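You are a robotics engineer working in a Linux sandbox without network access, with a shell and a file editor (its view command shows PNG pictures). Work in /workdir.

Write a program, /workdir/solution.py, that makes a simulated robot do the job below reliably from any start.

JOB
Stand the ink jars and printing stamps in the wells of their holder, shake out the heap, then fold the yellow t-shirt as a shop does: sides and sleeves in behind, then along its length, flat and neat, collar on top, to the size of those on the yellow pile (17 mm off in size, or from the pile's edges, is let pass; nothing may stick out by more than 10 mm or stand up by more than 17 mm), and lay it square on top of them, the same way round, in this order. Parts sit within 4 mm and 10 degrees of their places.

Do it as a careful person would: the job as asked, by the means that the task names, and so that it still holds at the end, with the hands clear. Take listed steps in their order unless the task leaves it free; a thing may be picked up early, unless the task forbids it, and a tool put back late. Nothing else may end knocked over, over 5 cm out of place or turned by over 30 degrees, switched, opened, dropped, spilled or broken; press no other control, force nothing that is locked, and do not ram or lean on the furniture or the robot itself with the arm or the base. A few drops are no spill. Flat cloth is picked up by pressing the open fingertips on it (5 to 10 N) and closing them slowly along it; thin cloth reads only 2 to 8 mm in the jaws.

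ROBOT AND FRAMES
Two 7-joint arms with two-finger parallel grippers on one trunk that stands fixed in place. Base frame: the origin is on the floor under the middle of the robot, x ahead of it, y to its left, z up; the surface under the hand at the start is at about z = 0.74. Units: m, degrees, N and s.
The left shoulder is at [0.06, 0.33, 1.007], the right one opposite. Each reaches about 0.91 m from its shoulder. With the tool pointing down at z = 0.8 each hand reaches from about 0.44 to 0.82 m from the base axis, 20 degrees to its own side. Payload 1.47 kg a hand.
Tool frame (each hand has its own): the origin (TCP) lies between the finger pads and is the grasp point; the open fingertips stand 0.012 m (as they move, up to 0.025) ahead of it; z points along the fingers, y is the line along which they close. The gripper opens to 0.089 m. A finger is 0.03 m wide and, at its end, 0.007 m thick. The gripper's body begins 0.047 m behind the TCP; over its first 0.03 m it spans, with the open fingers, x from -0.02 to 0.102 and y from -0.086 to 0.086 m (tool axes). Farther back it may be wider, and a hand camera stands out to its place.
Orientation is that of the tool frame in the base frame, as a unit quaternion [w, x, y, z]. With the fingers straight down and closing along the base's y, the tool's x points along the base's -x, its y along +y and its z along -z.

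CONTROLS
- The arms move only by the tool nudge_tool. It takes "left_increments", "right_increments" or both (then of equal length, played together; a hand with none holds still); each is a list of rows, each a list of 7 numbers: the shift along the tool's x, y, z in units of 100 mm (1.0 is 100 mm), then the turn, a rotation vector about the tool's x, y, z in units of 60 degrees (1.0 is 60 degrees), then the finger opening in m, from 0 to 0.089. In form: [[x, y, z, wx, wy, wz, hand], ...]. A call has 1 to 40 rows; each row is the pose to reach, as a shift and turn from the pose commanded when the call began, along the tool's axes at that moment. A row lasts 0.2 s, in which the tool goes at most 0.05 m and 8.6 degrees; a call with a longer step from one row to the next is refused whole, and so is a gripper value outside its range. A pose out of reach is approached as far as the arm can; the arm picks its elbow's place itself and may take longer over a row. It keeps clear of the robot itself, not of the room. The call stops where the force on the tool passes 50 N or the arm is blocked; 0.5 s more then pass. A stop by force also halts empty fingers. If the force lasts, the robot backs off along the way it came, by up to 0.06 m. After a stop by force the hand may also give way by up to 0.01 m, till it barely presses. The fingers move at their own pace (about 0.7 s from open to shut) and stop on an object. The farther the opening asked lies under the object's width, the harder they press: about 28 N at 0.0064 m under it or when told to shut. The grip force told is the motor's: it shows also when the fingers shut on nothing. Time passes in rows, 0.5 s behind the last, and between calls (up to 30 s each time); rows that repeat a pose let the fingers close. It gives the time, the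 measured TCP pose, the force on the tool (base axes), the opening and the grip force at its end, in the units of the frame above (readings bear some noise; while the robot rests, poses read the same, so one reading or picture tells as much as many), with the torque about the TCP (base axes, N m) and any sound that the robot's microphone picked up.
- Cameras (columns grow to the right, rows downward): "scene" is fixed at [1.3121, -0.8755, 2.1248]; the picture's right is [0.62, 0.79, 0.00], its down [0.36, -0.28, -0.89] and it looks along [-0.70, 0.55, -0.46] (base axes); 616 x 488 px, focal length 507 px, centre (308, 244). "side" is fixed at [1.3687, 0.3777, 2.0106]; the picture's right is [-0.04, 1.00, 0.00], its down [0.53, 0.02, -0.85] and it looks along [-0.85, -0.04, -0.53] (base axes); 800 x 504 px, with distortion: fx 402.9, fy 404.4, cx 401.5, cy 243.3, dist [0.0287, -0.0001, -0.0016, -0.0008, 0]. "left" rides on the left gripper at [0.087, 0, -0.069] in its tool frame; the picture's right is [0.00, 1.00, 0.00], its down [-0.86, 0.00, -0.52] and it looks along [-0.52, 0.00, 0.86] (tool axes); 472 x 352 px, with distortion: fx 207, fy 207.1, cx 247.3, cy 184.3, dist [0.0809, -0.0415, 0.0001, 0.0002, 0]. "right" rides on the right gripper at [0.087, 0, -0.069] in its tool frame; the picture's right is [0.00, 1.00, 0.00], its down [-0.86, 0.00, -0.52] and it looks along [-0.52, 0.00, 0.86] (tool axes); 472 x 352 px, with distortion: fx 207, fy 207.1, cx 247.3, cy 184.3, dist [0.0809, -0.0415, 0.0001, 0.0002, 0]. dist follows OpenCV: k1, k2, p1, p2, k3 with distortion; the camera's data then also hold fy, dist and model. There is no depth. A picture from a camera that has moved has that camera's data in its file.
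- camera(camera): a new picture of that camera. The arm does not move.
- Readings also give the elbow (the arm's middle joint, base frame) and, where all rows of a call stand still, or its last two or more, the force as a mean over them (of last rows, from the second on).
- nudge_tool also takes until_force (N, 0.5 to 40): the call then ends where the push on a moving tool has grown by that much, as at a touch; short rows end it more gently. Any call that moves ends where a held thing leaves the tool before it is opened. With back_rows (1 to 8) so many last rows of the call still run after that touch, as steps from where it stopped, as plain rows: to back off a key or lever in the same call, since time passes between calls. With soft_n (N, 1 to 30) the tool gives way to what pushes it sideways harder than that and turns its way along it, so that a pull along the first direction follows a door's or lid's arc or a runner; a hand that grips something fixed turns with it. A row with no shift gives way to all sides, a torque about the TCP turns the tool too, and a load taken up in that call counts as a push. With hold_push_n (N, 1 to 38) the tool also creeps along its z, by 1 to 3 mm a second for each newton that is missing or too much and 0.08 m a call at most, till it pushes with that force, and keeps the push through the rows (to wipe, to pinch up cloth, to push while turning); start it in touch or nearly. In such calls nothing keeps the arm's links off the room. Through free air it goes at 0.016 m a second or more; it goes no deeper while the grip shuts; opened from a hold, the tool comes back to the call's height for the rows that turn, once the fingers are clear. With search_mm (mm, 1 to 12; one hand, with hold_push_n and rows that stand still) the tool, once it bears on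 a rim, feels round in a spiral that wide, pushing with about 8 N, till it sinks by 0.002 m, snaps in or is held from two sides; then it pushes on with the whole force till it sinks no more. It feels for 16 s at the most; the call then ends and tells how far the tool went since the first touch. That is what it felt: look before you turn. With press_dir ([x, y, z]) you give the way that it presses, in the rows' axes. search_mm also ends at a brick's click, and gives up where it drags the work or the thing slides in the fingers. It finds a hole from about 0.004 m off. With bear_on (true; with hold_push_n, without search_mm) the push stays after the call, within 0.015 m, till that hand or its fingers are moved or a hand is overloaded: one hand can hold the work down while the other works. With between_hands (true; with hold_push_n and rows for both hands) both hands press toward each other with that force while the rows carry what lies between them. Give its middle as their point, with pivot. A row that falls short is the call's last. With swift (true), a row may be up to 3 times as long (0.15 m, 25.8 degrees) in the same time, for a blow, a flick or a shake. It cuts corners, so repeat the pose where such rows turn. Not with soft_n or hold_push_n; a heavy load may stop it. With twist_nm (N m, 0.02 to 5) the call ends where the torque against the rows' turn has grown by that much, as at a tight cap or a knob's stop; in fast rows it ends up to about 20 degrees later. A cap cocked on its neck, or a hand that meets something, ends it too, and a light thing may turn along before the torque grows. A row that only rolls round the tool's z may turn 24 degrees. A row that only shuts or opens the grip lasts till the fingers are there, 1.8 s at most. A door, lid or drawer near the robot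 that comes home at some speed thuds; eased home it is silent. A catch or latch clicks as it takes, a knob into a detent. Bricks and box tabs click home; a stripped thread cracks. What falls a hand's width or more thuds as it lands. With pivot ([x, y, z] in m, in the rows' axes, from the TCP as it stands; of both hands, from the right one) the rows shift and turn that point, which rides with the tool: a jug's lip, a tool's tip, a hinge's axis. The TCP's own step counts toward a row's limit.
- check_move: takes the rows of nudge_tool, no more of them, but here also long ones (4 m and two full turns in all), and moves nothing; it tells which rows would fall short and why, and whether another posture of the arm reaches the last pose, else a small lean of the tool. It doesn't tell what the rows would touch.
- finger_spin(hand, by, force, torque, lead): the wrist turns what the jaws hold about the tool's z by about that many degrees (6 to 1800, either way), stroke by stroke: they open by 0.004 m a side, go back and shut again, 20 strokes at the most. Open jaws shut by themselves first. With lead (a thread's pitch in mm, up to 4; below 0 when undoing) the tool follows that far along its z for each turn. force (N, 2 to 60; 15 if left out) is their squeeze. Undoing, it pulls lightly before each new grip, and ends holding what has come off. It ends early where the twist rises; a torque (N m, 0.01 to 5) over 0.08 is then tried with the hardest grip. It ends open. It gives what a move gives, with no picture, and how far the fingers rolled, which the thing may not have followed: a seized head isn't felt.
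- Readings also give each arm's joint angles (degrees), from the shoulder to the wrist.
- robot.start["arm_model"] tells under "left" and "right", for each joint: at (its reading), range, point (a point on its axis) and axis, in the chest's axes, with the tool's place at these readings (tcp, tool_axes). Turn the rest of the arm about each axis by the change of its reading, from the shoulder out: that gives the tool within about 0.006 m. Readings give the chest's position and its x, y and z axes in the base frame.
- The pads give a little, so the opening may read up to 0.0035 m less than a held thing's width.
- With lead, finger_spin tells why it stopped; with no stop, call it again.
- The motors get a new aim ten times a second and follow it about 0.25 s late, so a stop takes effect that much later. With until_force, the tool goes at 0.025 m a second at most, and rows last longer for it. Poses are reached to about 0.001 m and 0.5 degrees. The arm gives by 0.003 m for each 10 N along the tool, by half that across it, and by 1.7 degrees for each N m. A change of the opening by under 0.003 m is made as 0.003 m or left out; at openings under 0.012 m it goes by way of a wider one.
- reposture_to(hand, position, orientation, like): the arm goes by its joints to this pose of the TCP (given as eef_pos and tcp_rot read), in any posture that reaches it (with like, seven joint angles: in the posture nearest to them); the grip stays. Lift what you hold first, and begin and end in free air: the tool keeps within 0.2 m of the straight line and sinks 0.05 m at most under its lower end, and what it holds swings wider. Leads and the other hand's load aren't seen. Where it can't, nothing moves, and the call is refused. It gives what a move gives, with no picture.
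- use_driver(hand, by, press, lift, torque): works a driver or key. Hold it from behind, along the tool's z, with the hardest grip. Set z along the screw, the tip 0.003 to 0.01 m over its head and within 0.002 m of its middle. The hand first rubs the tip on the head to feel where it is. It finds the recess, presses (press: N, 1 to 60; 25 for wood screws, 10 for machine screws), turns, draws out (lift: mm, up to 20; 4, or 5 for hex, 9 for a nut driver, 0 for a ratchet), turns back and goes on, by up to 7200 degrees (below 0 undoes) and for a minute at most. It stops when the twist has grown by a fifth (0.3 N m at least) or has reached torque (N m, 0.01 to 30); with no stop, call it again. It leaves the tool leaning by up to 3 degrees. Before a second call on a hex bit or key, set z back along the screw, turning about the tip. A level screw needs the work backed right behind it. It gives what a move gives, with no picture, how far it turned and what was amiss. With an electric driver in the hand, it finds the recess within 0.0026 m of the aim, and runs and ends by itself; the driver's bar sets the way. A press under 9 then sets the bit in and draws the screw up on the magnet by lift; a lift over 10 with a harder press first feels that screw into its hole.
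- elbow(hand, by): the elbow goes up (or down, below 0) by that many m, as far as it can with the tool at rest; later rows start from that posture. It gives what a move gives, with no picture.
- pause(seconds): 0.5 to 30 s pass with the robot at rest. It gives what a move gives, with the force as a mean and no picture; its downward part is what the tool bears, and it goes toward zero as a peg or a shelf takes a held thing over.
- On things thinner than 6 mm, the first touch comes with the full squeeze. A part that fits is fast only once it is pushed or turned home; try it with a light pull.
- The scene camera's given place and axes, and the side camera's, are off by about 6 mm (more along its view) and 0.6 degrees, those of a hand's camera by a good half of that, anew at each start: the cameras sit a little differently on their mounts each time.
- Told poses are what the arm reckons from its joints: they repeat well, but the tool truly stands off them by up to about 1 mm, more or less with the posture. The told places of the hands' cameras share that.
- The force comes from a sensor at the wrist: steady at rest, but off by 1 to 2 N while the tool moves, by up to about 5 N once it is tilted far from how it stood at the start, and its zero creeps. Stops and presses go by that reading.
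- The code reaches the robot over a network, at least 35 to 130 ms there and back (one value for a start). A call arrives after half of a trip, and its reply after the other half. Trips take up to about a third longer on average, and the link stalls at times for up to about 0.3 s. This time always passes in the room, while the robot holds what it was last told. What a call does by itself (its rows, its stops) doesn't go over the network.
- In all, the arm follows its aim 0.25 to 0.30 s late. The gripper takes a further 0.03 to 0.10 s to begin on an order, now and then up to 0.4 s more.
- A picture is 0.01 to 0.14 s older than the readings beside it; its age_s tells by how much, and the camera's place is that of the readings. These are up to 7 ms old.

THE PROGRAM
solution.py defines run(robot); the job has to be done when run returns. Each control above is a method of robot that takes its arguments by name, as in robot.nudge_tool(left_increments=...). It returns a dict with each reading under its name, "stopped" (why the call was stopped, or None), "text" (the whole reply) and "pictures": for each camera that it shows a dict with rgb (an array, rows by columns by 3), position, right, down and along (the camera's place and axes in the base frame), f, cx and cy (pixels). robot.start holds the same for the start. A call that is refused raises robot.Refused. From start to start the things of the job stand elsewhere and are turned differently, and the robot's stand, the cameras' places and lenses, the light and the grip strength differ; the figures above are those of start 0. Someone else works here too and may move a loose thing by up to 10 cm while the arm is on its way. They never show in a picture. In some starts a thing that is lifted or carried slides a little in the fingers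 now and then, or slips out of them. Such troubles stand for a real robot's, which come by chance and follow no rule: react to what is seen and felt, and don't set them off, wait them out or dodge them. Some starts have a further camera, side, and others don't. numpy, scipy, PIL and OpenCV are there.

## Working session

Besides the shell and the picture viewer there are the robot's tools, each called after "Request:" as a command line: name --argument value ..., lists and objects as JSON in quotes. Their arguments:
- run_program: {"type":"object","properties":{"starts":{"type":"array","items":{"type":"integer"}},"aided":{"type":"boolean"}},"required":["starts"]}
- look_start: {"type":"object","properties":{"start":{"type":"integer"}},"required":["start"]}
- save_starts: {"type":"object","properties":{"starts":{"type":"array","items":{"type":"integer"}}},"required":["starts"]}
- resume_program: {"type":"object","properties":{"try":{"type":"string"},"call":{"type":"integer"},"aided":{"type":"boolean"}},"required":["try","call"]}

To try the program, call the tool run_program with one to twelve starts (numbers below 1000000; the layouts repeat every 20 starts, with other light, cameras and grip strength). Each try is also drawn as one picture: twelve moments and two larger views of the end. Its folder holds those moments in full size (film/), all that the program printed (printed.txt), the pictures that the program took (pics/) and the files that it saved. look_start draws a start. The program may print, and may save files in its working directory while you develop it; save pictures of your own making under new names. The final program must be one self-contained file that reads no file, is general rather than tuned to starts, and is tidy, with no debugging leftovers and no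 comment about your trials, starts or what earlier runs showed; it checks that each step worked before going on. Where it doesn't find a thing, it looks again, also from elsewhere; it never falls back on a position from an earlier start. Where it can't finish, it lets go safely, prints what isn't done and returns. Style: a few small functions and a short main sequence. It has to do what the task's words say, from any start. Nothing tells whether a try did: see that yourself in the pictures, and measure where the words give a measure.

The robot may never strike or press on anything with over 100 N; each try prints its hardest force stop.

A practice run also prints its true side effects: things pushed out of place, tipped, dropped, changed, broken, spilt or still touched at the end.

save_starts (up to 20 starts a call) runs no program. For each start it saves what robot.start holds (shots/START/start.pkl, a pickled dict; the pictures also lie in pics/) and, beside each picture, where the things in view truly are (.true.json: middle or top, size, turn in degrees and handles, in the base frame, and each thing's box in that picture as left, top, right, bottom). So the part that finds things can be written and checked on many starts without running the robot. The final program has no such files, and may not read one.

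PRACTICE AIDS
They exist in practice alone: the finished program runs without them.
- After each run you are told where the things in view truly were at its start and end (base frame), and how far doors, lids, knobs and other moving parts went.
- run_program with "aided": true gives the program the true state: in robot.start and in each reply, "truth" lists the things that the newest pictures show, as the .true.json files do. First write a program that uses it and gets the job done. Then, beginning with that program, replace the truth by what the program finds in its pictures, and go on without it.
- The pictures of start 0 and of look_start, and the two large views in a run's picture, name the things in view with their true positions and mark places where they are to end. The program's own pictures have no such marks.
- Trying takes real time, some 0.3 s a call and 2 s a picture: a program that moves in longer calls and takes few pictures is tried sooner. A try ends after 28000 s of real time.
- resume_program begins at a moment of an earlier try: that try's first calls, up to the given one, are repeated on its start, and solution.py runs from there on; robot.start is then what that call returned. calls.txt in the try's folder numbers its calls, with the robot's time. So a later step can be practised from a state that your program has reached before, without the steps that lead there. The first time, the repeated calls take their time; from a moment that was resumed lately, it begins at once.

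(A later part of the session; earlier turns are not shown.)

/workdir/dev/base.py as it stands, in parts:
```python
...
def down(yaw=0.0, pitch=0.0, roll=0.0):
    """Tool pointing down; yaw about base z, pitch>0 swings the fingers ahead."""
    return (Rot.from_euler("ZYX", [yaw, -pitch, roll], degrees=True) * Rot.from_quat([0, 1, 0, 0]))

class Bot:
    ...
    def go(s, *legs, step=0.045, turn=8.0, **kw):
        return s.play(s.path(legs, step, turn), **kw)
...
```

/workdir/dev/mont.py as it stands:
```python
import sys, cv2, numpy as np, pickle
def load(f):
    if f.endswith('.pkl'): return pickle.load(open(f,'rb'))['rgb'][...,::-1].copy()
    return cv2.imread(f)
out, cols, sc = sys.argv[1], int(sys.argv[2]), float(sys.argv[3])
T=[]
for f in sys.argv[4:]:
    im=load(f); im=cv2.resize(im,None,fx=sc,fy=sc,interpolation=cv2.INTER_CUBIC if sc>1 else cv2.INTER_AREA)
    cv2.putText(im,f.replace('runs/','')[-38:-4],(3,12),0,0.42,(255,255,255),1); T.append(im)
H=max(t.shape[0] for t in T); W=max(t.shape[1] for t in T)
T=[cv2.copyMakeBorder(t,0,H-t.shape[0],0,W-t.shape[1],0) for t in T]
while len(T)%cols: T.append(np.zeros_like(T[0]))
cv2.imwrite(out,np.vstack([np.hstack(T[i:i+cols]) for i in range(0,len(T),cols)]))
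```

Request:
run_program --starts '[0]' --aided true

```text
start 0: the program ran to its end; ended at 20 s after 13 calls; force stops 0; side effects: printed tee is still touched; picture: runs/003_start0/film.png
truly, at the start (base frame, m): fabric ink jar middle [0.315, 0.128, 0.775], turned -90.0 degrees; fabric ink jar middle [0.383, 0.14, 0.775], turned -90.0 degrees; fabric ink jar middle [0.451, 0.128, 0.775], turned -90.0 degrees; printing stamp middle [0.516, 0.133, 0.767], turned -90.0 degrees; printing stamp middle [0.572, 0.133, 0.767], turned -90.0 degrees; yellow t-shirt middle [0.323, -0.133, 0.772], its own corners (two of the hem, then the upper outer ends) [[0.244, -0.138, 0.741], [0.316, -0.129, 0.741], [0.372, -0.231, 0.741], [0.268, -0.056, 0.741]], the middle of its top edge [0.407, -0.155, 0.745], 21% lying open; ink holder middle [0.44, 0.246, 0.757], turned -90.0 degrees; ink board middle [0.44, 0.188, 0.748], turned -90.0 degrees
truly, at the end (base frame, m): fabric ink jar middle [0.315, 0.128, 0.775], turned -90.0 degrees; fabric ink jar middle [0.383, 0.14, 0.775], turned -90.0 degrees; fabric ink jar middle [0.451, 0.128, 0.775], turned -90.0 degrees; printing stamp middle [0.516, 0.133, 0.767], turned -90.0 degrees; printing stamp middle [0.572, 0.133, 0.767], turned -90.0 degrees; yellow t-shirt middle [0.381, -0.187, 1.064], its own corners (two of the hem, then the upper outer ends) [[0.347, -0.244, 1.011], [0.426, -0.269, 1.01], [0.422, -0.137, 0.94], [0.341, -0.197, 0.923]], the middle of its top edge [0.383, -0.134, 0.971], 13% lying open; ink holder middle [0.44, 0.246, 0.757], turned -90.0 degrees; ink board middle [0.44, 0.188, 0.748], turned -90.0 degrees
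175.2
[5 nudge_tool 16.8s t=12.1 stop=None] L[0.4272, 0.3459, 1.0506] g0.0889 F[-0.2, -0.1, 0.1] j7=-157.1 R[0.3819, -0.2012, 1.2058] g0.0038 F[-0.1, 0.1, -0.8] j7=-175.2
[6 camera 2.4s t=None stop=None] 
   truth [[0.344, -0.245, 1.011], [0.424, -0.268, 1.009], [0.411, -0.133, 0.939], [0.332, -0.194, 0.923]] [0.376, -0.131, 0.971] 0.13 1.209
[7 camera 1.5s t=None stop=None] 
   truth [[0.343, -0.246, 1.011], [0.423, -0.268, 1.008], [0.406, -0.133, 0.938], [0.328, -0.192, 0.924]] [0.371, -0.132, 0.971] 0.14 1.209
[8 camera 2.2s t=None stop=None] 
   truth [[0.344, -0.246, 1.011], [0.424, -0.269, 1.009], [0.409, -0.134, 0.938], [0.334, -0.194, 0.923]] [0.373, -0.133, 0.971] 0.13 1.209
[0.42       0.15802416 1.0577871 ] [[-1.11022302e-16 -1.00000000e+00 -1.66533454e-16]
 [ 3.00827879e-01  1.11022302e-16 -9.53678451e-01]
 [ 9.53678451e-01 -1.66533454e-16  3.00827879e-01]]
[9 nudge_tool 18.1s t=16.5 stop=None] L[0.4198, 0.1581, 1.0571] g0.0889 F[-0.3, -0.4, 0.6] j7=-139.6 R[0.3821, -0.2011, 1.2062] g0.0038 F[0.0, 0.0, -0.4] j7=-175.3
t: 16.5
left_eef_pos: [0.4198, 0.1581, 1.0571]
left_tcp_rot: [0.571, 0.42, -0.416, 0.569]
left_ft_force: [-0.3, -0.4, 0.6]
left_torque: [0.08, 0.03, 0.09]
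left_finger_gap: 0.0889
left_grip_force: 0.0
left_joint angles: [85.4, -42.1, -93.6, 144.1, 68.8, 74.9, -139.6]
left_elbow: [0.0961, 0.5331, 1.2221]
right_eef_pos: [0.3821, -0.2011, 1.2062]
right_tcp_rot: [-0.002, -0.705, 0.709, -0.001]
right_ft_force: [0.0, 0.0, -0.4]
right_torque: [-0.01, -0.01, 0.0]
right_finger_gap: 0.0038
right_grip_force: 17.6
right_joint angles: [163.2, -75.7, -22.2, 85.1, -65.0, 156.4, -175.3]
right_elbow: [0.3258, -0.39, 1.126]
left joints allow a turn about the tool's z of: [90.0, -320.0]
chest position: [-0.0001, 0.0, 1.0068]
chest axes: [[1.0, 0.0, 0.0], [0.0, 1.0, 0.0], [0.0, 0.0, 1.0]]
[10 camera 1.4s t=None stop=None] 
   truth [[0.346, -0.244, 1.011], [0.425, -0.27, 1.01], [0.422, -0.136, 0.94], [0.34, -0.196, 0.923]] [0.382, -0.134, 0.971] 0.13 1.209
[11 camera 1.7s t=None stop=None] 
   truth [[0.346, -0.244, 1.011], [0.425, -0.269, 1.01], [0.421, -0.136, 0.94], [0.34, -0.196, 0.923]] [0.381, -0.134, 0.971] 0.13 1.209
[12 pause 11.0s t=20.2 stop=None] L[0.4198, 0.1581, 1.057] g0.0889 F[-0.7, 0.0, -0.1] j7=-139.6 R[0.3822, -0.201, 1.2061] g0.0038 F[-0.1, 0.0, -0.4] j7=-175.3
[13 camera 2.1s t=None stop=None] 
   truth [[0.347, -0.244, 1.011], [0.426, -0.269, 1.01], [0.422, -0.137, 0.94], [0.341, -0.197, 0.923]] [0.383, -0.134, 0.971] 0.13 1.209
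```

```bash
cd /workdir; d=$(ls -d runs/* | tail -1); cut -c1-220 $d/printed.txt; python3 dev/mont.py v/a.png 3 1 $d/shot*.pkl
```

```text
[1 nudge_tool 3.6s t=3.8 stop=None] L[0.4272, 0.3458, 1.0507] g0.0889 F[0.0, 0.0, 0.1] j7=-157.1 R[0.3297, -0.1306, 0.9203] g0.0598 F[-0.1, -0.1, -0.2] j7=-175.4
[2 nudge_tool 8.9s t=6.0 stop=None] L[0.4272, 0.3458, 1.0506] g0.0889 F[0.0, 0.1, 0.3] j7=-157.1 R[0.3289, -0.1288, 0.8338] g0.0598 F[0.2, -0.1, 0.3] j7=-175.5
[3 camera 2.8s t=None stop=None] 
   truth [[0.244, -0.138, 0.741], [0.316, -0.129, 0.741], [0.372, -0.231, 0.741], [0.268, -0.056, 0.741]] [0.407, -0.155, 0.745] 0.21 0.834
[4 nudge_tool 18.9s t=9.2 stop=None] L[0.4272, 0.3459, 1.0506] g0.0889 F[-0.2, -0.2, 0.2] j7=-157.1 R[0.3293, -0.1279, 0.8332] g0.0046 F[-0.2, -0.4, 0.1] j7=-175.2
[5 nudge_tool 16.8s t=12.1 stop=None] L[0.4272, 0.3459, 1.0506] g0.0889 F[-0.2, -0.1, 0.1] j7=-157.1 R[0.3819, -0.2012, 1.2058] g0.0038 F[-0.1, 0.1, -0.8] j7=-175.2
[6 camera 2.4s t=None stop=None] 
   truth [[0.344, -0.245, 1.011], [0.424, -0.268, 1.009], [0.411, -0.133, 0.939], [0.332, -0.194, 0.923]] [0.376, -0.131, 0.971] 0.13 1.209
[7 camera 1.5s t=None stop=None] 
   truth [[0.343, -0.246, 1.011], [0.423, -0.268, 1.008], [0.406, -0.133, 0.938], [0.328, -0.192, 0.924]] [0.371, -0.132, 0.971] 0.14 1.209
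[8 camera 2.2s t=None stop=None] 
   truth [[0.344, -0.246, 1.011], [0.424, -0.269, 1.009], [0.409, -0.134, 0.938], [0.334, -0.194, 0.923]] [0.373, -0.133, 0.971] 0.13 1.209
[0.42       0.15802416 1.0577871 ] [[-1.11022302e-16 -1.00000000e+00 -1.66533454e-16]
 [ 3.00827879e-01  1.11022302e-16 -9.53678451e-01]
 [ 9.53678451e-01 -1.66533454e-16  3.00827879e-01]]
[9 nudge_tool 18.1s t=16.5 stop=None] L[0.4198, 0.1581, 1.0571] g0.0889 F[-0.3, -0.4, 0.6] j7=-139.6 R[0.3821, -0.2011, 1.2062] g0.0038 F[0.0, 0.0, -0.4] j7=-175.3
t: 16.5
left_eef_pos: [0.4198, 0.1581, 1.0571]
left_tcp_rot: [0.571, 0.42, -0.416, 0.569]
left_ft_force: [-0.3, -0.4, 0.6]
left_torque: [0.08, 0.03, 0.09]
left_finger_gap: 0.0889
left_grip_force: 0.0
left_joint angles: [85.4, -42.1, -93.6, 144.1, 68.8, 74.9, -139.6]
left_elbow: [0.0961, 0.5331, 1.2221]
right_eef_pos: [0.3821, -0.2011, 1.2062]
right_tcp_rot: [-0.002, -0.705, 0.709, -0.001]
right_ft_force: [0.0, 0.0, -0.4]
right_torque: [-0.01, -0.01, 0.0]
right_finger_gap: 0.0038
right_grip_force: 17.6
right_joint angles: [163.2, -75.7, -22.2, 85.1, -65.0, 156.4, -175.3]
right_elbow: [0.3258, -0.39, 1.126]
left joints allow a turn about the tool's z of: [90.0, -320.0]
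chest position: [-0.0001, 0.0, 1.0068]
chest axes: [[1.0, 0.0, 0.0], [0.0, 1.0, 0.0], [0.0, 0.0, 1.0]]
[10 camera 1.4s t=None stop=None] 
   truth [[0.346, -0.244, 1.011], [0.425, -0.27, 1.01], [0.422, -0.136, 0.94], [0.34, -0.196, 0.923]] [0.382, -0.134, 0.971] 0.13 1.209
[11 camera 1.7s t=None stop=None] 
   truth [[0.346, -0.244, 1.011], [0.425, -0.269, 1.01], [0.421, -0.136, 0.94], [0.34, -0.196, 0.923]] [0.381, -0.134, 0.971] 0.13 1.209
[12 pause 11.0s t=20.2 stop=None] L[0.4198, 0.1581, 1.057] g0.0889 F[-0.7, 0.0, -0.1] j7=-139.6 R[0.3822, -0.201, 1.2061] g0.0038 F[-0.1, 0.0, -0.4] j7=-175.3
[13 camera 2.1s t=None stop=None] 
   truth [[0.347, -0.244, 1.011], [0.426, -0.269, 1.01], [0.422, -0.137, 0.94], [0.341, -0.197, 0.923]] [0.383, -0.134, 0.971] 0.13 1.209
```

View /workdir/v/a.png

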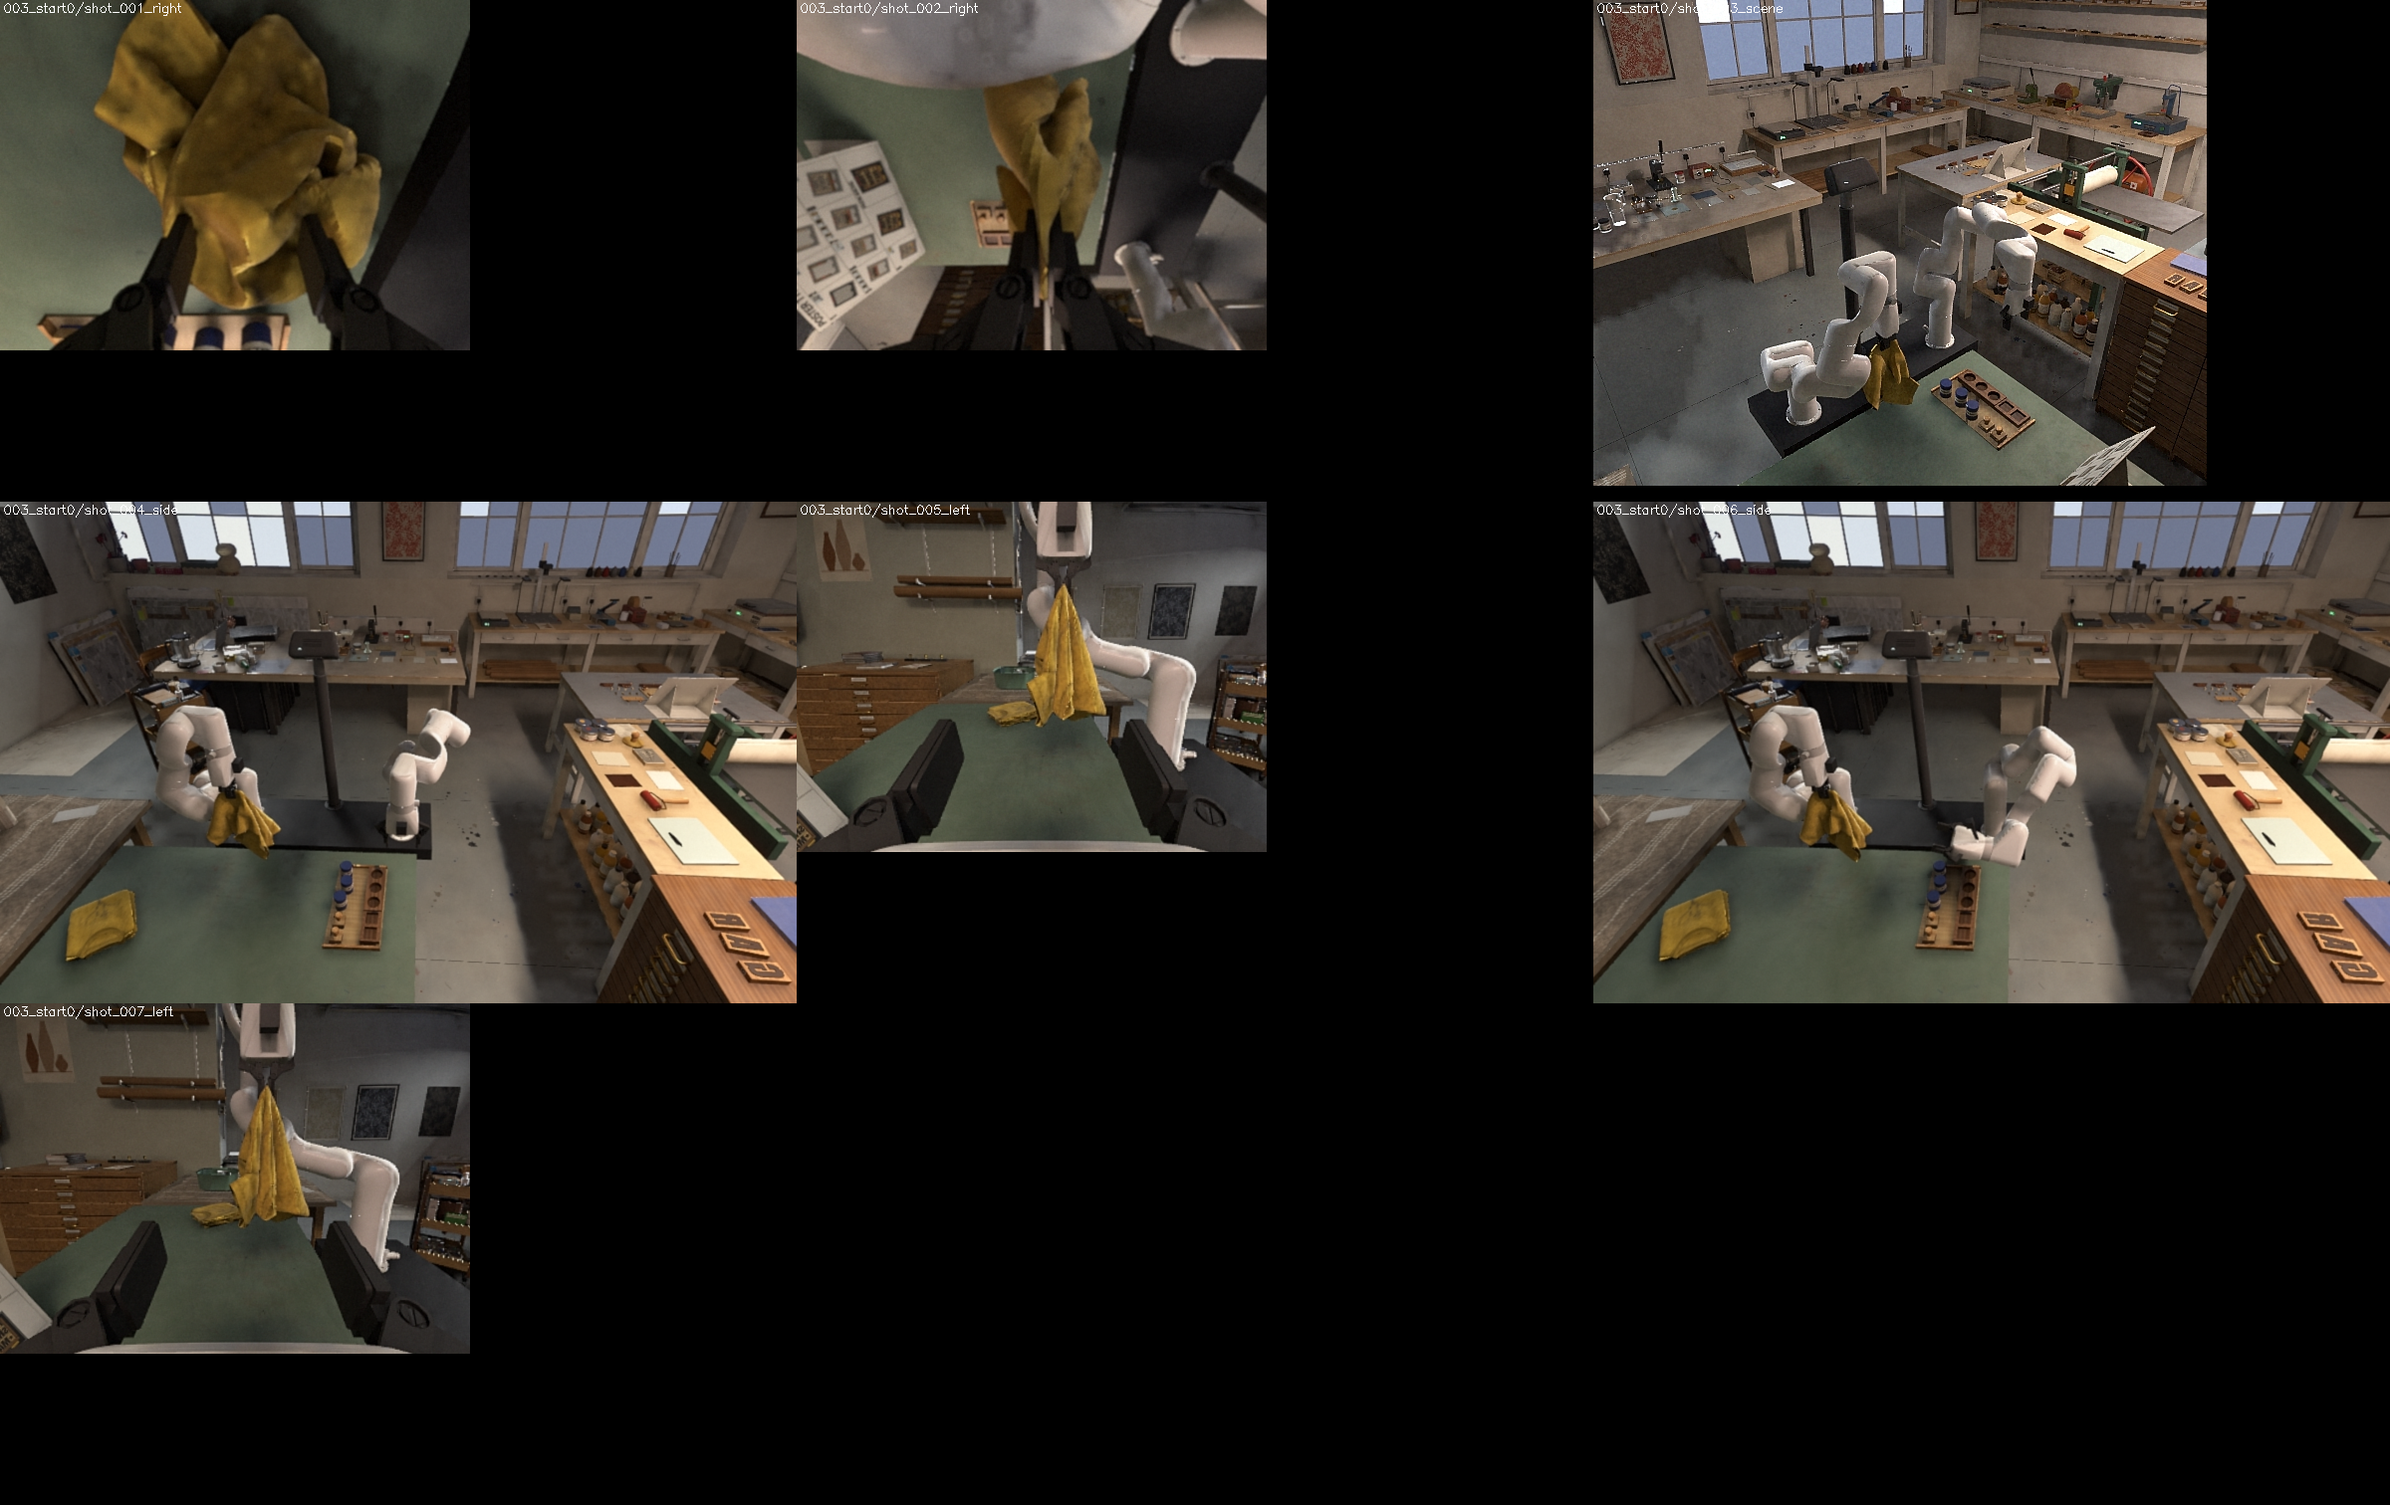

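```bash
cd /workdir; cat dev/base.py > solution.py; cat >> solution.py <<'EOF'

def run(robot):
    b = Bot(robot)
    print("WALL", time.time())
    b.go({"right": ([0.45, -0.2, 1.08], down(-60))}, {"right": ([0.45, -0.50, 1.05], down(-90, -15))})
    r = robot.camera(camera="right")
    pickle.dump(r, open("pile.pkl", "wb"))
    print([t for t in r["truth"] if "folded" in t["name"]])
    print("WALL", time.time())
EOF
```

```text
(no output)
```

Request:
run_program --starts '[1,2,3,4,5,6]' --aided true

```text
start 1: the program ran to its end; ended at 4 s after 2 calls; force stops 0; side effects: none; picture: runs/004_start1/film.png
truly, at the start (base frame, m): fabric ink jar middle [0.315, 0.128, 0.775], turned -90.0 degrees; fabric ink jar middle [0.383, 0.14, 0.775], turned -90.0 degrees; fabric ink jar middle [0.451, 0.128, 0.775], turned -90.0 degrees; printing stamp middle [0.516, 0.133, 0.767], turned -90.0 degrees; printing stamp middle [0.572, 0.133, 0.767], turned -90.0 degrees; yellow t-shirt middle [0.323, -0.133, 0.772], its own corners (two of the hem, then the upper outer ends) [[0.244, -0.138, 0.741], [0.316, -0.129, 0.741], [0.372, -0.231, 0.741], [0.268, -0.056, 0.741]], the middle of its top edge [0.407, -0.155, 0.745], 21% lying open; ink holder middle [0.44, 0.246, 0.757], turned -90.0 degrees; ink board middle [0.44, 0.188, 0.748], turned -90.0 degrees
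truly, at the end (base frame, m): fabric ink jar middle [0.315, 0.128, 0.775], turned -90.0 degrees; fabric ink jar middle [0.383, 0.14, 0.775], turned -90.0 degrees; fabric ink jar middle [0.451, 0.128, 0.775], turned -90.0 degrees; printing stamp middle [0.516, 0.133, 0.767], turned -90.0 degrees; printing stamp middle [0.572, 0.133, 0.767], turned -90.0 degrees; yellow t-shirt middle [0.323, -0.133, 0.772], its own corners (two of the hem, then the upper outer ends) [[0.244, -0.138, 0.741], [0.316, -0.129, 0.741], [0.372, -0.231, 0.741], [0.268, -0.056, 0.741]], the middle of its top edge [0.407, -0.155, 0.745], 21% lying open; ink holder middle [0.44, 0.246, 0.757], turned -90.0 degrees; folded yellow t-shirt middle [0.603, -0.646, 0.771], turned -63.0 degrees; folded yellow t-shirt middle [0.599, -0.647, 0.75], turned -65.0 degrees; ink board middle [0.44, 0.188, 0.748], turned -90.0 degrees
WALL 1798394490.680835
[1 nudge_tool 3.7s t=3.6 stop=None] L[0.3754, 0.2706, 1.093] g0.0887 F[0.5, 0.3, -0.1] j7=-143.5 R[0.4498, -0.5001, 1.0503] g0.0887 F[1.0, 0.6, 0.4] j7=-120.4
[{'name': 'folded yellow t-shirt', 'centre': [0.603, -0.646, 0.771], 'size': [0.189, 0.229, 0.021], 'yaw': -63.0, 'tilt': 0, 'foot_top_z': [0.761, 0.782]}, {'name': 'folded yellow t-shirt', 'centre': [0.599, -0.647, 0.75], 'size': [0.189, 0.229, 0.021], 'yaw': -65.0, 'tilt': 0, 'foot_top_z': [0.738, 0.762]}]
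WALL 1798394495.4567344

start 2: the program ran to its end; ended at 5 s after 2 calls; force stops 0; side effects: none; picture: runs/004_start2/film.png
truly, at the start (base frame, m): fabric ink jar middle [0.315, 0.128, 0.775], turned -90.0 degrees; fabric ink jar middle [0.383, 0.14, 0.775], turned -90.0 degrees; fabric ink jar middle [0.451, 0.128, 0.775], turned -90.0 degrees; printing stamp middle [0.516, 0.133, 0.767], turned -90.0 degrees; printing stamp middle [0.572, 0.133, 0.767], turned -90.0 degrees; yellow t-shirt middle [0.317, -0.151, 0.772], its own corners (two of the hem, then the upper outer ends) [[0.396, -0.147, 0.741], [0.324, -0.156, 0.741], [0.268, -0.053, 0.741], [0.372, -0.228, 0.741]], the middle of its top edge [0.233, -0.129, 0.745], 21% lying open; ink holder middle [0.44, 0.246, 0.757], turned -90.0 degrees; ink board middle [0.44, 0.188, 0.748], turned -90.0 degrees
truly, at the end (base frame, m): fabric ink jar middle [0.315, 0.128, 0.775], turned -90.0 degrees; fabric ink jar middle [0.383, 0.14, 0.775], turned -90.0 degrees; fabric ink jar middle [0.451, 0.128, 0.775], turned -90.0 degrees; printing stamp middle [0.516, 0.133, 0.767], turned -90.0 degrees; printing stamp middle [0.572, 0.133, 0.767], turned -90.0 degrees; yellow t-shirt middle [0.317, -0.151, 0.772], its own corners (two of the hem, then the upper outer ends) [[0.396, -0.147, 0.741], [0.324, -0.156, 0.741], [0.268, -0.053, 0.741], [0.372, -0.228, 0.741]], the middle of its top edge [0.233, -0.129, 0.745], 21% lying open; ink holder middle [0.44, 0.246, 0.757], turned -90.0 degrees; ink board middle [0.44, 0.188, 0.748], turned -90.0 degrees; folded yellow t-shirt middle [0.583, -0.708, 0.771], turned -100.0 degrees; folded yellow t-shirt middle [0.581, -0.709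, 0.75], turned -102.0 degrees
WALL 1798394489.4926658
[1 nudge_tool 4.4s t=4.5 stop=None] L[0.4323, 0.3131, 1.0249] g0.0887 F[0.0, 0.0, -0.1] j7=-160.8 R[0.4505, -0.4993, 1.0501] g0.0887 F[0.0, -0.1, -0.1] j7=-119.5
[{'name': 'folded yellow t-shirt', 'centre': [0.583, -0.708, 0.771], 'size': [0.189, 0.229, 0.021], 'yaw': -100.0, 'tilt': 0, 'foot_top_z': [0.761, 0.782]}, {'name': 'folded yellow t-shirt', 'centre': [0.581, -0.709, 0.75], 'size': [0.189, 0.229, 0.021], 'yaw': -102.0, 'tilt': 0, 'foot_top_z': [0.738, 0.762]}]
WALL 1798394495.0247009

start 3: the program ran to its end; ended at 5 s after 2 calls; force stops 0; side effects: none; picture: runs/004_start3/film.png
truly, at the start (base frame, m): fabric ink jar middle [0.315, 0.128, 0.775], turned -90.0 degrees; fabric ink jar middle [0.383, 0.14, 0.775], turned -90.0 degrees; fabric ink jar middle [0.451, 0.128, 0.775], turned -90.0 degrees; printing stamp middle [0.516, 0.133, 0.767], turned -90.0 degrees; printing stamp middle [0.572, 0.133, 0.767], turned -90.0 degrees; yellow t-shirt middle [0.323, -0.133, 0.772], its own corners (two of the hem, then the upper outer ends) [[0.244, -0.138, 0.741], [0.316, -0.129, 0.741], [0.372, -0.231, 0.741], [0.268, -0.056, 0.741]], the middle of its top edge [0.407, -0.155, 0.745], 21% lying open; ink board middle [0.44, 0.188, 0.748], turned -90.0 degrees; ink holder middle [0.44, 0.246, 0.757], turned -90.0 degrees
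truly, at the end (base frame, m): fabric ink jar middle [0.315, 0.128, 0.775], turned -90.0 degrees; fabric ink jar middle [0.383, 0.14, 0.775], turned -90.0 degrees; fabric ink jar middle [0.451, 0.128, 0.775], turned -90.0 degrees; printing stamp middle [0.516, 0.133, 0.767], turned -90.0 degrees; printing stamp middle [0.572, 0.133, 0.767], turned -90.0 degrees; yellow t-shirt middle [0.323, -0.133, 0.772], its own corners (two of the hem, then the upper outer ends) [[0.244, -0.138, 0.741], [0.316, -0.129, 0.741], [0.372, -0.231, 0.741], [0.268, -0.056, 0.741]], the middle of its top edge [0.407, -0.155, 0.745], 21% lying open; ink holder middle [0.44, 0.246, 0.757], turned -90.0 degrees; folded yellow t-shirt middle [0.58, -0.718, 0.771], turned -94.0 degrees; ink board middle [0.44, 0.188, 0.748], turned -90.0 degrees; folded yellow t-shirt middle [0.579, -0.718, 0.75], turned -97.0 degrees
WALL 1798394490.341809
[1 nudge_tool 4.1s t=4.4 stop=None] L[0.3425, 0.1897, 1.1128] g0.0887 F[0.0, -0.1, 0.2] j7=-139.0 R[0.4509, -0.4987, 1.0507] g0.0887 F[-0.1, -0.1, 0.3] j7=-120.6
[{'name': 'folded yellow t-shirt', 'centre': [0.58, -0.718, 0.771], 'size': [0.189, 0.229, 0.021], 'yaw': -94.0, 'tilt': 0, 'foot_top_z': [0.761, 0.782]}, {'name': 'folded yellow t-shirt', 'centre': [0.579, -0.718, 0.75], 'size': [0.189, 0.229, 0.021], 'yaw': -97.0, 'tilt': 0, 'foot_top_z': [0.738, 0.762]}]
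WALL 1798394495.5879934

start 4: the program ran to its end; ended at 4 s after 2 calls; force stops 0; side effects: none; picture: runs/004_start4/film.png
truly, at the start (base frame, m): fabric ink jar middle [0.315, 0.128, 0.775], turned -90.0 degrees; fabric ink jar middle [0.383, 0.14, 0.775], turned -90.0 degrees; fabric ink jar middle [0.451, 0.128, 0.775], turned -90.0 degrees; printing stamp middle [0.516, 0.133, 0.767], turned -90.0 degrees; printing stamp middle [0.572, 0.133, 0.767], turned -90.0 degrees; yellow t-shirt middle [0.317, -0.151, 0.772], its own corners (two of the hem, then the upper outer ends) [[0.396, -0.147, 0.741], [0.324, -0.156, 0.741], [0.268, -0.053, 0.741], [0.372, -0.228, 0.741]], the middle of its top edge [0.233, -0.129, 0.745], 21% lying open; ink holder middle [0.44, 0.246, 0.757], turned -90.0 degrees; ink board middle [0.44, 0.188, 0.748], turned -90.0 degrees
truly, at the end (base frame, m): fabric ink jar middle [0.315, 0.128, 0.775], turned -90.0 degrees; fabric ink jar middle [0.383, 0.14, 0.775], turned -90.0 degrees; fabric ink jar middle [0.451, 0.128, 0.775], turned -90.0 degrees; printing stamp middle [0.516, 0.133, 0.767], turned -90.0 degrees; printing stamp middle [0.572, 0.133, 0.767], turned -90.0 degrees; yellow t-shirt middle [0.317, -0.151, 0.772], its own corners (two of the hem, then the upper outer ends) [[0.396, -0.147, 0.741], [0.324, -0.156, 0.741], [0.268, -0.053, 0.741], [0.372, -0.228, 0.741]], the middle of its top edge [0.233, -0.129, 0.745], 21% lying open; ink holder middle [0.44, 0.246, 0.757], turned -90.0 degrees; ink board middle [0.44, 0.188, 0.748], turned -90.0 degrees; folded yellow t-shirt middle [0.596, -0.623, 0.771], turned -118.0 degrees; folded yellow t-shirt middle [0.594, -0.614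, 0.75], turned -121.0 degrees
WALL 1798394488.819624
[1 nudge_tool 4.2s t=3.9 stop=None] L[0.4372, 0.3074, 1.0184] g0.0889 F[0.3, 0.0, -0.2] j7=-149.5 R[0.4497, -0.5005, 1.0507] g0.0889 F[0.3, -0.2, -0.4] j7=-116.2
[{'name': 'folded yellow t-shirt', 'centre': [0.596, -0.623, 0.771], 'size': [0.189, 0.229, 0.021], 'yaw': -118.0, 'tilt': 0, 'foot_top_z': [0.761, 0.782]}, {'name': 'folded yellow t-shirt', 'centre': [0.594, -0.614, 0.75], 'size': [0.189, 0.229, 0.021], 'yaw': -121.0, 'tilt': 0, 'foot_top_z': [0.738, 0.762]}]
WALL 1798394494.0402384

start 5: the program ran to its end; ended at 4 s after 2 calls; force stops 0; side effects: none; picture: runs/004_start5/film.png
truly, at the start (base frame, m): fabric ink jar middle [0.315, 0.128, 0.775], turned -90.0 degrees; fabric ink jar middle [0.383, 0.14, 0.775], turned -90.0 degrees; fabric ink jar middle [0.451, 0.128, 0.775], turned -90.0 degrees; printing stamp middle [0.516, 0.133, 0.767], turned -90.0 degrees; printing stamp middle [0.572, 0.133, 0.767], turned -90.0 degrees; yellow t-shirt middle [0.323, -0.133, 0.772], its own corners (two of the hem, then the upper outer ends) [[0.244, -0.138, 0.741], [0.316, -0.129, 0.741], [0.372, -0.231, 0.741], [0.268, -0.056, 0.741]], the middle of its top edge [0.407, -0.155, 0.745], 21% lying open; ink holder middle [0.44, 0.246, 0.757], turned -90.0 degrees; ink board middle [0.44, 0.188, 0.748], turned -90.0 degrees
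truly, at the end (base frame, m): fabric ink jar middle [0.315, 0.128, 0.775], turned -90.0 degrees; fabric ink jar middle [0.383, 0.14, 0.775], turned -90.0 degrees; fabric ink jar middle [0.451, 0.128, 0.775], turned -90.0 degrees; printing stamp middle [0.516, 0.133, 0.767], turned -90.0 degrees; printing stamp middle [0.572, 0.133, 0.767], turned -90.0 degrees; yellow t-shirt middle [0.323, -0.133, 0.772], its own corners (two of the hem, then the upper outer ends) [[0.244, -0.138, 0.741], [0.316, -0.129, 0.741], [0.372, -0.231, 0.741], [0.268, -0.056, 0.741]], the middle of its top edge [0.407, -0.155, 0.745], 21% lying open; ink holder middle [0.44, 0.246, 0.757], turned -90.0 degrees; ink board middle [0.44, 0.188, 0.748], turned -90.0 degrees; folded yellow t-shirt middle [0.57, -0.721, 0.771], turned -101.0 degrees; folded yellow t-shirt middle [0.568, -0.722, 0.75], turned -103.0 degrees
WALL 1798394489.0565915
[1 nudge_tool 3.2s t=3.7 stop=None] L[0.4728, 0.274, 1.005] g0.0888 F[0.0, 0.2, -0.4] j7=-155.1 R[0.4505, -0.5006, 1.05] g0.0888 F[-0.1, -0.1, 0.5] j7=-120.8
[{'name': 'folded yellow t-shirt', 'centre': [0.57, -0.721, 0.771], 'size': [0.189, 0.229, 0.021], 'yaw': -101.0, 'tilt': 0, 'foot_top_z': [0.761, 0.782]}, {'name': 'folded yellow t-shirt', 'centre': [0.568, -0.722, 0.75], 'size': [0.189, 0.229, 0.021], 'yaw': -103.0, 'tilt': 0, 'foot_top_z': [0.738, 0.762]}]
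WALL 1798394493.820115

start 6: the program ran to its end; ended at 4 s after 2 calls; force stops 0; side effects: none; picture: runs/004_start6/film.png
truly, at the start (base frame, m): fabric ink jar middle [0.315, 0.128, 0.775], turned -90.0 degrees; fabric ink jar middle [0.383, 0.14, 0.775], turned -90.0 degrees; fabric ink jar middle [0.451, 0.128, 0.775], turned -90.0 degrees; printing stamp middle [0.516, 0.133, 0.767], turned -90.0 degrees; printing stamp middle [0.572, 0.133, 0.767], turned -90.0 degrees; yellow t-shirt middle [0.323, -0.133, 0.772], its own corners (two of the hem, then the upper outer ends) [[0.244, -0.138, 0.741], [0.316, -0.129, 0.741], [0.372, -0.231, 0.741], [0.268, -0.056, 0.741]], the middle of its top edge [0.407, -0.155, 0.745], 21% lying open; ink holder middle [0.44, 0.246, 0.757], turned -90.0 degrees; ink board middle [0.44, 0.188, 0.748], turned -90.0 degrees
truly, at the end (base frame, m): fabric ink jar middle [0.315, 0.128, 0.775], turned -90.0 degrees; fabric ink jar middle [0.383, 0.14, 0.775], turned -90.0 degrees; fabric ink jar middle [0.451, 0.128, 0.775], turned -90.0 degrees; printing stamp middle [0.516, 0.133, 0.767], turned -90.0 degrees; printing stamp middle [0.572, 0.133, 0.767], turned -90.0 degrees; yellow t-shirt middle [0.323, -0.133, 0.772], its own corners (two of the hem, then the upper outer ends) [[0.244, -0.138, 0.741], [0.316, -0.129, 0.741], [0.372, -0.231, 0.741], [0.268, -0.056, 0.741]], the middle of its top edge [0.407, -0.155, 0.745], 21% lying open; ink holder middle [0.44, 0.246, 0.757], turned -90.0 degrees; ink board middle [0.44, 0.188, 0.748], turned -90.0 degrees; folded yellow t-shirt middle [0.515, -0.738, 0.771], turned -90.0 degrees; folded yellow t-shirt middle [0.513, -0.735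, 0.75], turned -93.0 degrees
WALL 1798394488.114667
[1 nudge_tool 4.2s t=3.8 stop=None] L[0.4703, 0.3398, 1.0067] g0.0887 F[-0.1, -0.1, -0.1] j7=-161.2 R[0.4504, -0.5004, 1.0492] g0.0887 F[0.4, 0.2, -0.5] j7=-119.9
[{'name': 'folded yellow t-shirt', 'centre': [0.515, -0.738, 0.771], 'size': [0.189, 0.229, 0.021], 'yaw': -90.0, 'tilt': 0, 'foot_top_z': [0.761, 0.782]}, {'name': 'folded yellow t-shirt', 'centre': [0.513, -0.735, 0.75], 'size': [0.189, 0.229, 0.021], 'yaw': -93.0, 'tilt': 0, 'foot_top_z': [0.738, 0.762]}]
WALL 1798394493.5250313
```

```bash
cd /workdir; for d in $(ls -d runs/* | tail -6); do echo $d; grep -v '^\[[0-9]' $d/printed.txt | cut -c1-400; done
```

```text
runs/004_start1
WALL 1798394490.680835
[{'name': 'folded yellow t-shirt', 'centre': [0.603, -0.646, 0.771], 'size': [0.189, 0.229, 0.021], 'yaw': -63.0, 'tilt': 0, 'foot_top_z': [0.761, 0.782]}, {'name': 'folded yellow t-shirt', 'centre': [0.599, -0.647, 0.75], 'size': [0.189, 0.229, 0.021], 'yaw': -65.0, 'tilt': 0, 'foot_top_z': [0.738, 0.762]}]
WALL 1798394495.4567344
runs/004_start2
WALL 1798394489.4926658
[{'name': 'folded yellow t-shirt', 'centre': [0.583, -0.708, 0.771], 'size': [0.189, 0.229, 0.021], 'yaw': -100.0, 'tilt': 0, 'foot_top_z': [0.761, 0.782]}, {'name': 'folded yellow t-shirt', 'centre': [0.581, -0.709, 0.75], 'size': [0.189, 0.229, 0.021], 'yaw': -102.0, 'tilt': 0, 'foot_top_z': [0.738, 0.762]}]
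WALL 1798394495.0247009
runs/004_start3
WALL 1798394490.341809
[{'name': 'folded yellow t-shirt', 'centre': [0.58, -0.718, 0.771], 'size': [0.189, 0.229, 0.021], 'yaw': -94.0, 'tilt': 0, 'foot_top_z': [0.761, 0.782]}, {'name': 'folded yellow t-shirt', 'centre': [0.579, -0.718, 0.75], 'size': [0.189, 0.229, 0.021], 'yaw': -97.0, 'tilt': 0, 'foot_top_z': [0.738, 0.762]}]
WALL 1798394495.5879934
runs/004_start4
WALL 1798394488.819624
[{'name': 'folded yellow t-shirt', 'centre': [0.596, -0.623, 0.771], 'size': [0.189, 0.229, 0.021], 'yaw': -118.0, 'tilt': 0, 'foot_top_z': [0.761, 0.782]}, {'name': 'folded yellow t-shirt', 'centre': [0.594, -0.614, 0.75], 'size': [0.189, 0.229, 0.021], 'yaw': -121.0, 'tilt': 0, 'foot_top_z': [0.738, 0.762]}]
WALL 1798394494.0402384
runs/004_start5
WALL 1798394489.0565915
[{'name': 'folded yellow t-shirt', 'centre': [0.57, -0.721, 0.771], 'size': [0.189, 0.229, 0.021], 'yaw': -101.0, 'tilt': 0, 'foot_top_z': [0.761, 0.782]}, {'name': 'folded yellow t-shirt', 'centre': [0.568, -0.722, 0.75], 'size': [0.189, 0.229, 0.021], 'yaw': -103.0, 'tilt': 0, 'foot_top_z': [0.738, 0.762]}]
WALL 1798394493.820115
runs/004_start6
WALL 1798394488.114667
[{'name': 'folded yellow t-shirt', 'centre': [0.515, -0.738, 0.771], 'size': [0.189, 0.229, 0.021], 'yaw': -90.0, 'tilt': 0, 'foot_top_z': [0.761, 0.782]}, {'name': 'folded yellow t-shirt', 'centre': [0.513, -0.735, 0.75], 'size': [0.189, 0.229, 0.021], 'yaw': -93.0, 'tilt': 0, 'foot_top_z': [0.738, 0.762]}]
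WALL 1798394493.5250313
```

```bash
cd /workdir
cat > dev/kin.py <<'EOF'
import pickle, numpy as np
from scipy.spatial.transform import Rotation as Rot
S=pickle.load(open('/workdir/shots/0/start.pkl','rb')); M=S['arm_model']; CH=np.array([0,0,1.007])
def rod(a,t):
    K=np.array([[0,-a[2],a[1]],[a[2],0,-a[0]],[-a[1],a[0],0]]); return np.eye(3)+np.sin(t)*K+(1-np.cos(t))*K@K
def fk(h,q):
    m=M[h]; R=np.eye(3); t=np.zeros(3); P=[];A=[]
    for i in range(7):
        a=np.array(m['axis'][i]); a=a/np.linalg.norm(a); p=np.array(m['point'][i])
        P.append(R@p+t+CH); A.append(R@a)
        Ri=rod(a,np.radians(q[i]-m['at'][i])); t=t+R@(p-Ri@p); R=R@Ri
    return R@np.array(m['tcp'])+t+CH, R@np.array(m['tool_axes']).T, np.array(P), np.array(A)
def ik(h,p,R,q0,n=60):
    q=np.array(q0,float); rg=np.array(M[h]['range']); R=R.as_matrix() if hasattr(R,'as_matrix') else R
    for _ in range(n):
        pp,RR,P,A=fk(h,q)
        e=np.r_[p-pp,0.3*Rot.from_matrix(R@RR.T).as_rotvec()]
        if np.linalg.norm(e)<3e-4: break
        J=np.vstack([np.cross(A,pp-P).T,0.3*A.T])
        dq=J.T@np.linalg.solve(J@J.T+1e-3*np.eye(6),e)
        dq*=min(1,0.3/np.abs(dq).max())
        q=np.clip(q+np.degrees(dq),rg[:,0],rg[:,1])
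    return q,np.linalg.norm(e)
def down(yaw=0.0, pitch=0.0, roll=0.0):
    return (Rot.from_euler("ZYX", [yaw, -pitch, roll], degrees=True) * Rot.from_quat([0, 1, 0, 0]))
def lean(R,az,t):
    return Rot.from_rotvec(np.radians(t)*np.array([np.sin(np.radians(az)),-np.cos(np.radians(az)),0]))*R
if __name__=='__main__':
    for h in M:
        p,R,P,A=fk(h,np.zeros(7)); print(h,p.round(3),R.round(2),P.round(3),A.round(2),sep='\n')
    print(fk('right',[163.2, -75.7, -22.2, 85.1, -65.0, 156.4, -175.3])[0])
    for t in (0,20,40,60,90):
        out=[]
        for z in (0.75,0.9,1.05,1.2,1.35):
            ok=[]; q=[0,10,0,80,0,70,0]
            for r in np.arange(0.3,0.95,0.01):
                q,e=ik('right',np.array([0.06+r,-0.33,z]),lean(down(-180),0,t),q)
                if e<1e-3: ok.append(r)
            out.append((z,round(min(ok),2),round(max(ok),2)) if ok else (z,None))
        print(t,[tuple(map(lambda v: float(v) if v else v,o)) for o in out])
EOF
python3 dev/kin.py
```

```text
left
[-0.041  0.33   1.889]
[[-1. -0.  0.]
 [ 0. -1.  0.]
 [ 0.  0.  1.]]
[[ 0.06   0.33   1.007]
 [ 0.06   0.33   1.007]
 [ 0.06   0.33   1.3  ]
 [ 0.113  0.33   1.3  ]
 [ 0.035  0.33   1.643]
 [ 0.035  0.33   1.643]
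 [-0.041  0.33   1.74 ]]
[[ 0.  0. -1.]
 [-0.  1.  0.]
 [-0.  0. -1.]
 [ 0.  1. -0.]
 [-0. -0. -1.]
 [ 0.  1. -0.]
 [-0. -0. -1.]]
right
[-0.041 -0.33   1.889]
[[-1.  0.  0.]
 [-0. -1.  0.]
 [ 0.  0.  1.]]
[[ 0.06  -0.33   1.007]
 [ 0.06  -0.33   1.007]
 [ 0.06  -0.33   1.3  ]
 [ 0.112 -0.33   1.3  ]
 [ 0.035 -0.33   1.643]
 [ 0.035 -0.33   1.643]
 [-0.041 -0.33   1.74 ]]
[[ 0.  0.  1.]
 [ 0.  1.  0.]
 [ 0. -0.  1.]
 [-0.  1. -0.]
 [-0.  0.  1.]
 [-0.  1. -0.]
 [ 0.  0.  1.]]
[ 0.38204499 -0.20136189  1.20596812]
0 [(0.75, 0.3, 0.72), (0.9, 0.3, 0.71), (1.05, 0.3, 0.65), (1.2, 0.3, 0.55), (1.35, 0.3, 0.34)]
20 [(0.75, 0.3, 0.8), (0.9, 0.3, 0.79), (1.05, 0.3, 0.75), (1.2, 0.3, 0.66), (1.35, 0.3, 0.5)]
40 [(0.75, 0.3, 0.85), (0.9, 0.35, 0.86), (1.05, 0.3, 0.84), (1.2, 0.3, 0.77), (1.35, 0.3, 0.65)]
60 [(0.75, 0.35, 0.86), (0.9, None), (1.05, 0.34, 0.89), (1.2, 0.3, 0.85), (1.35, 0.3, 0.76)]
90 [(0.75, 0.31, 0.8), (0.9, 0.31, 0.89), (1.05, None), (1.2, 0.32, 0.88), (1.35, 0.3, 0.83)]
```

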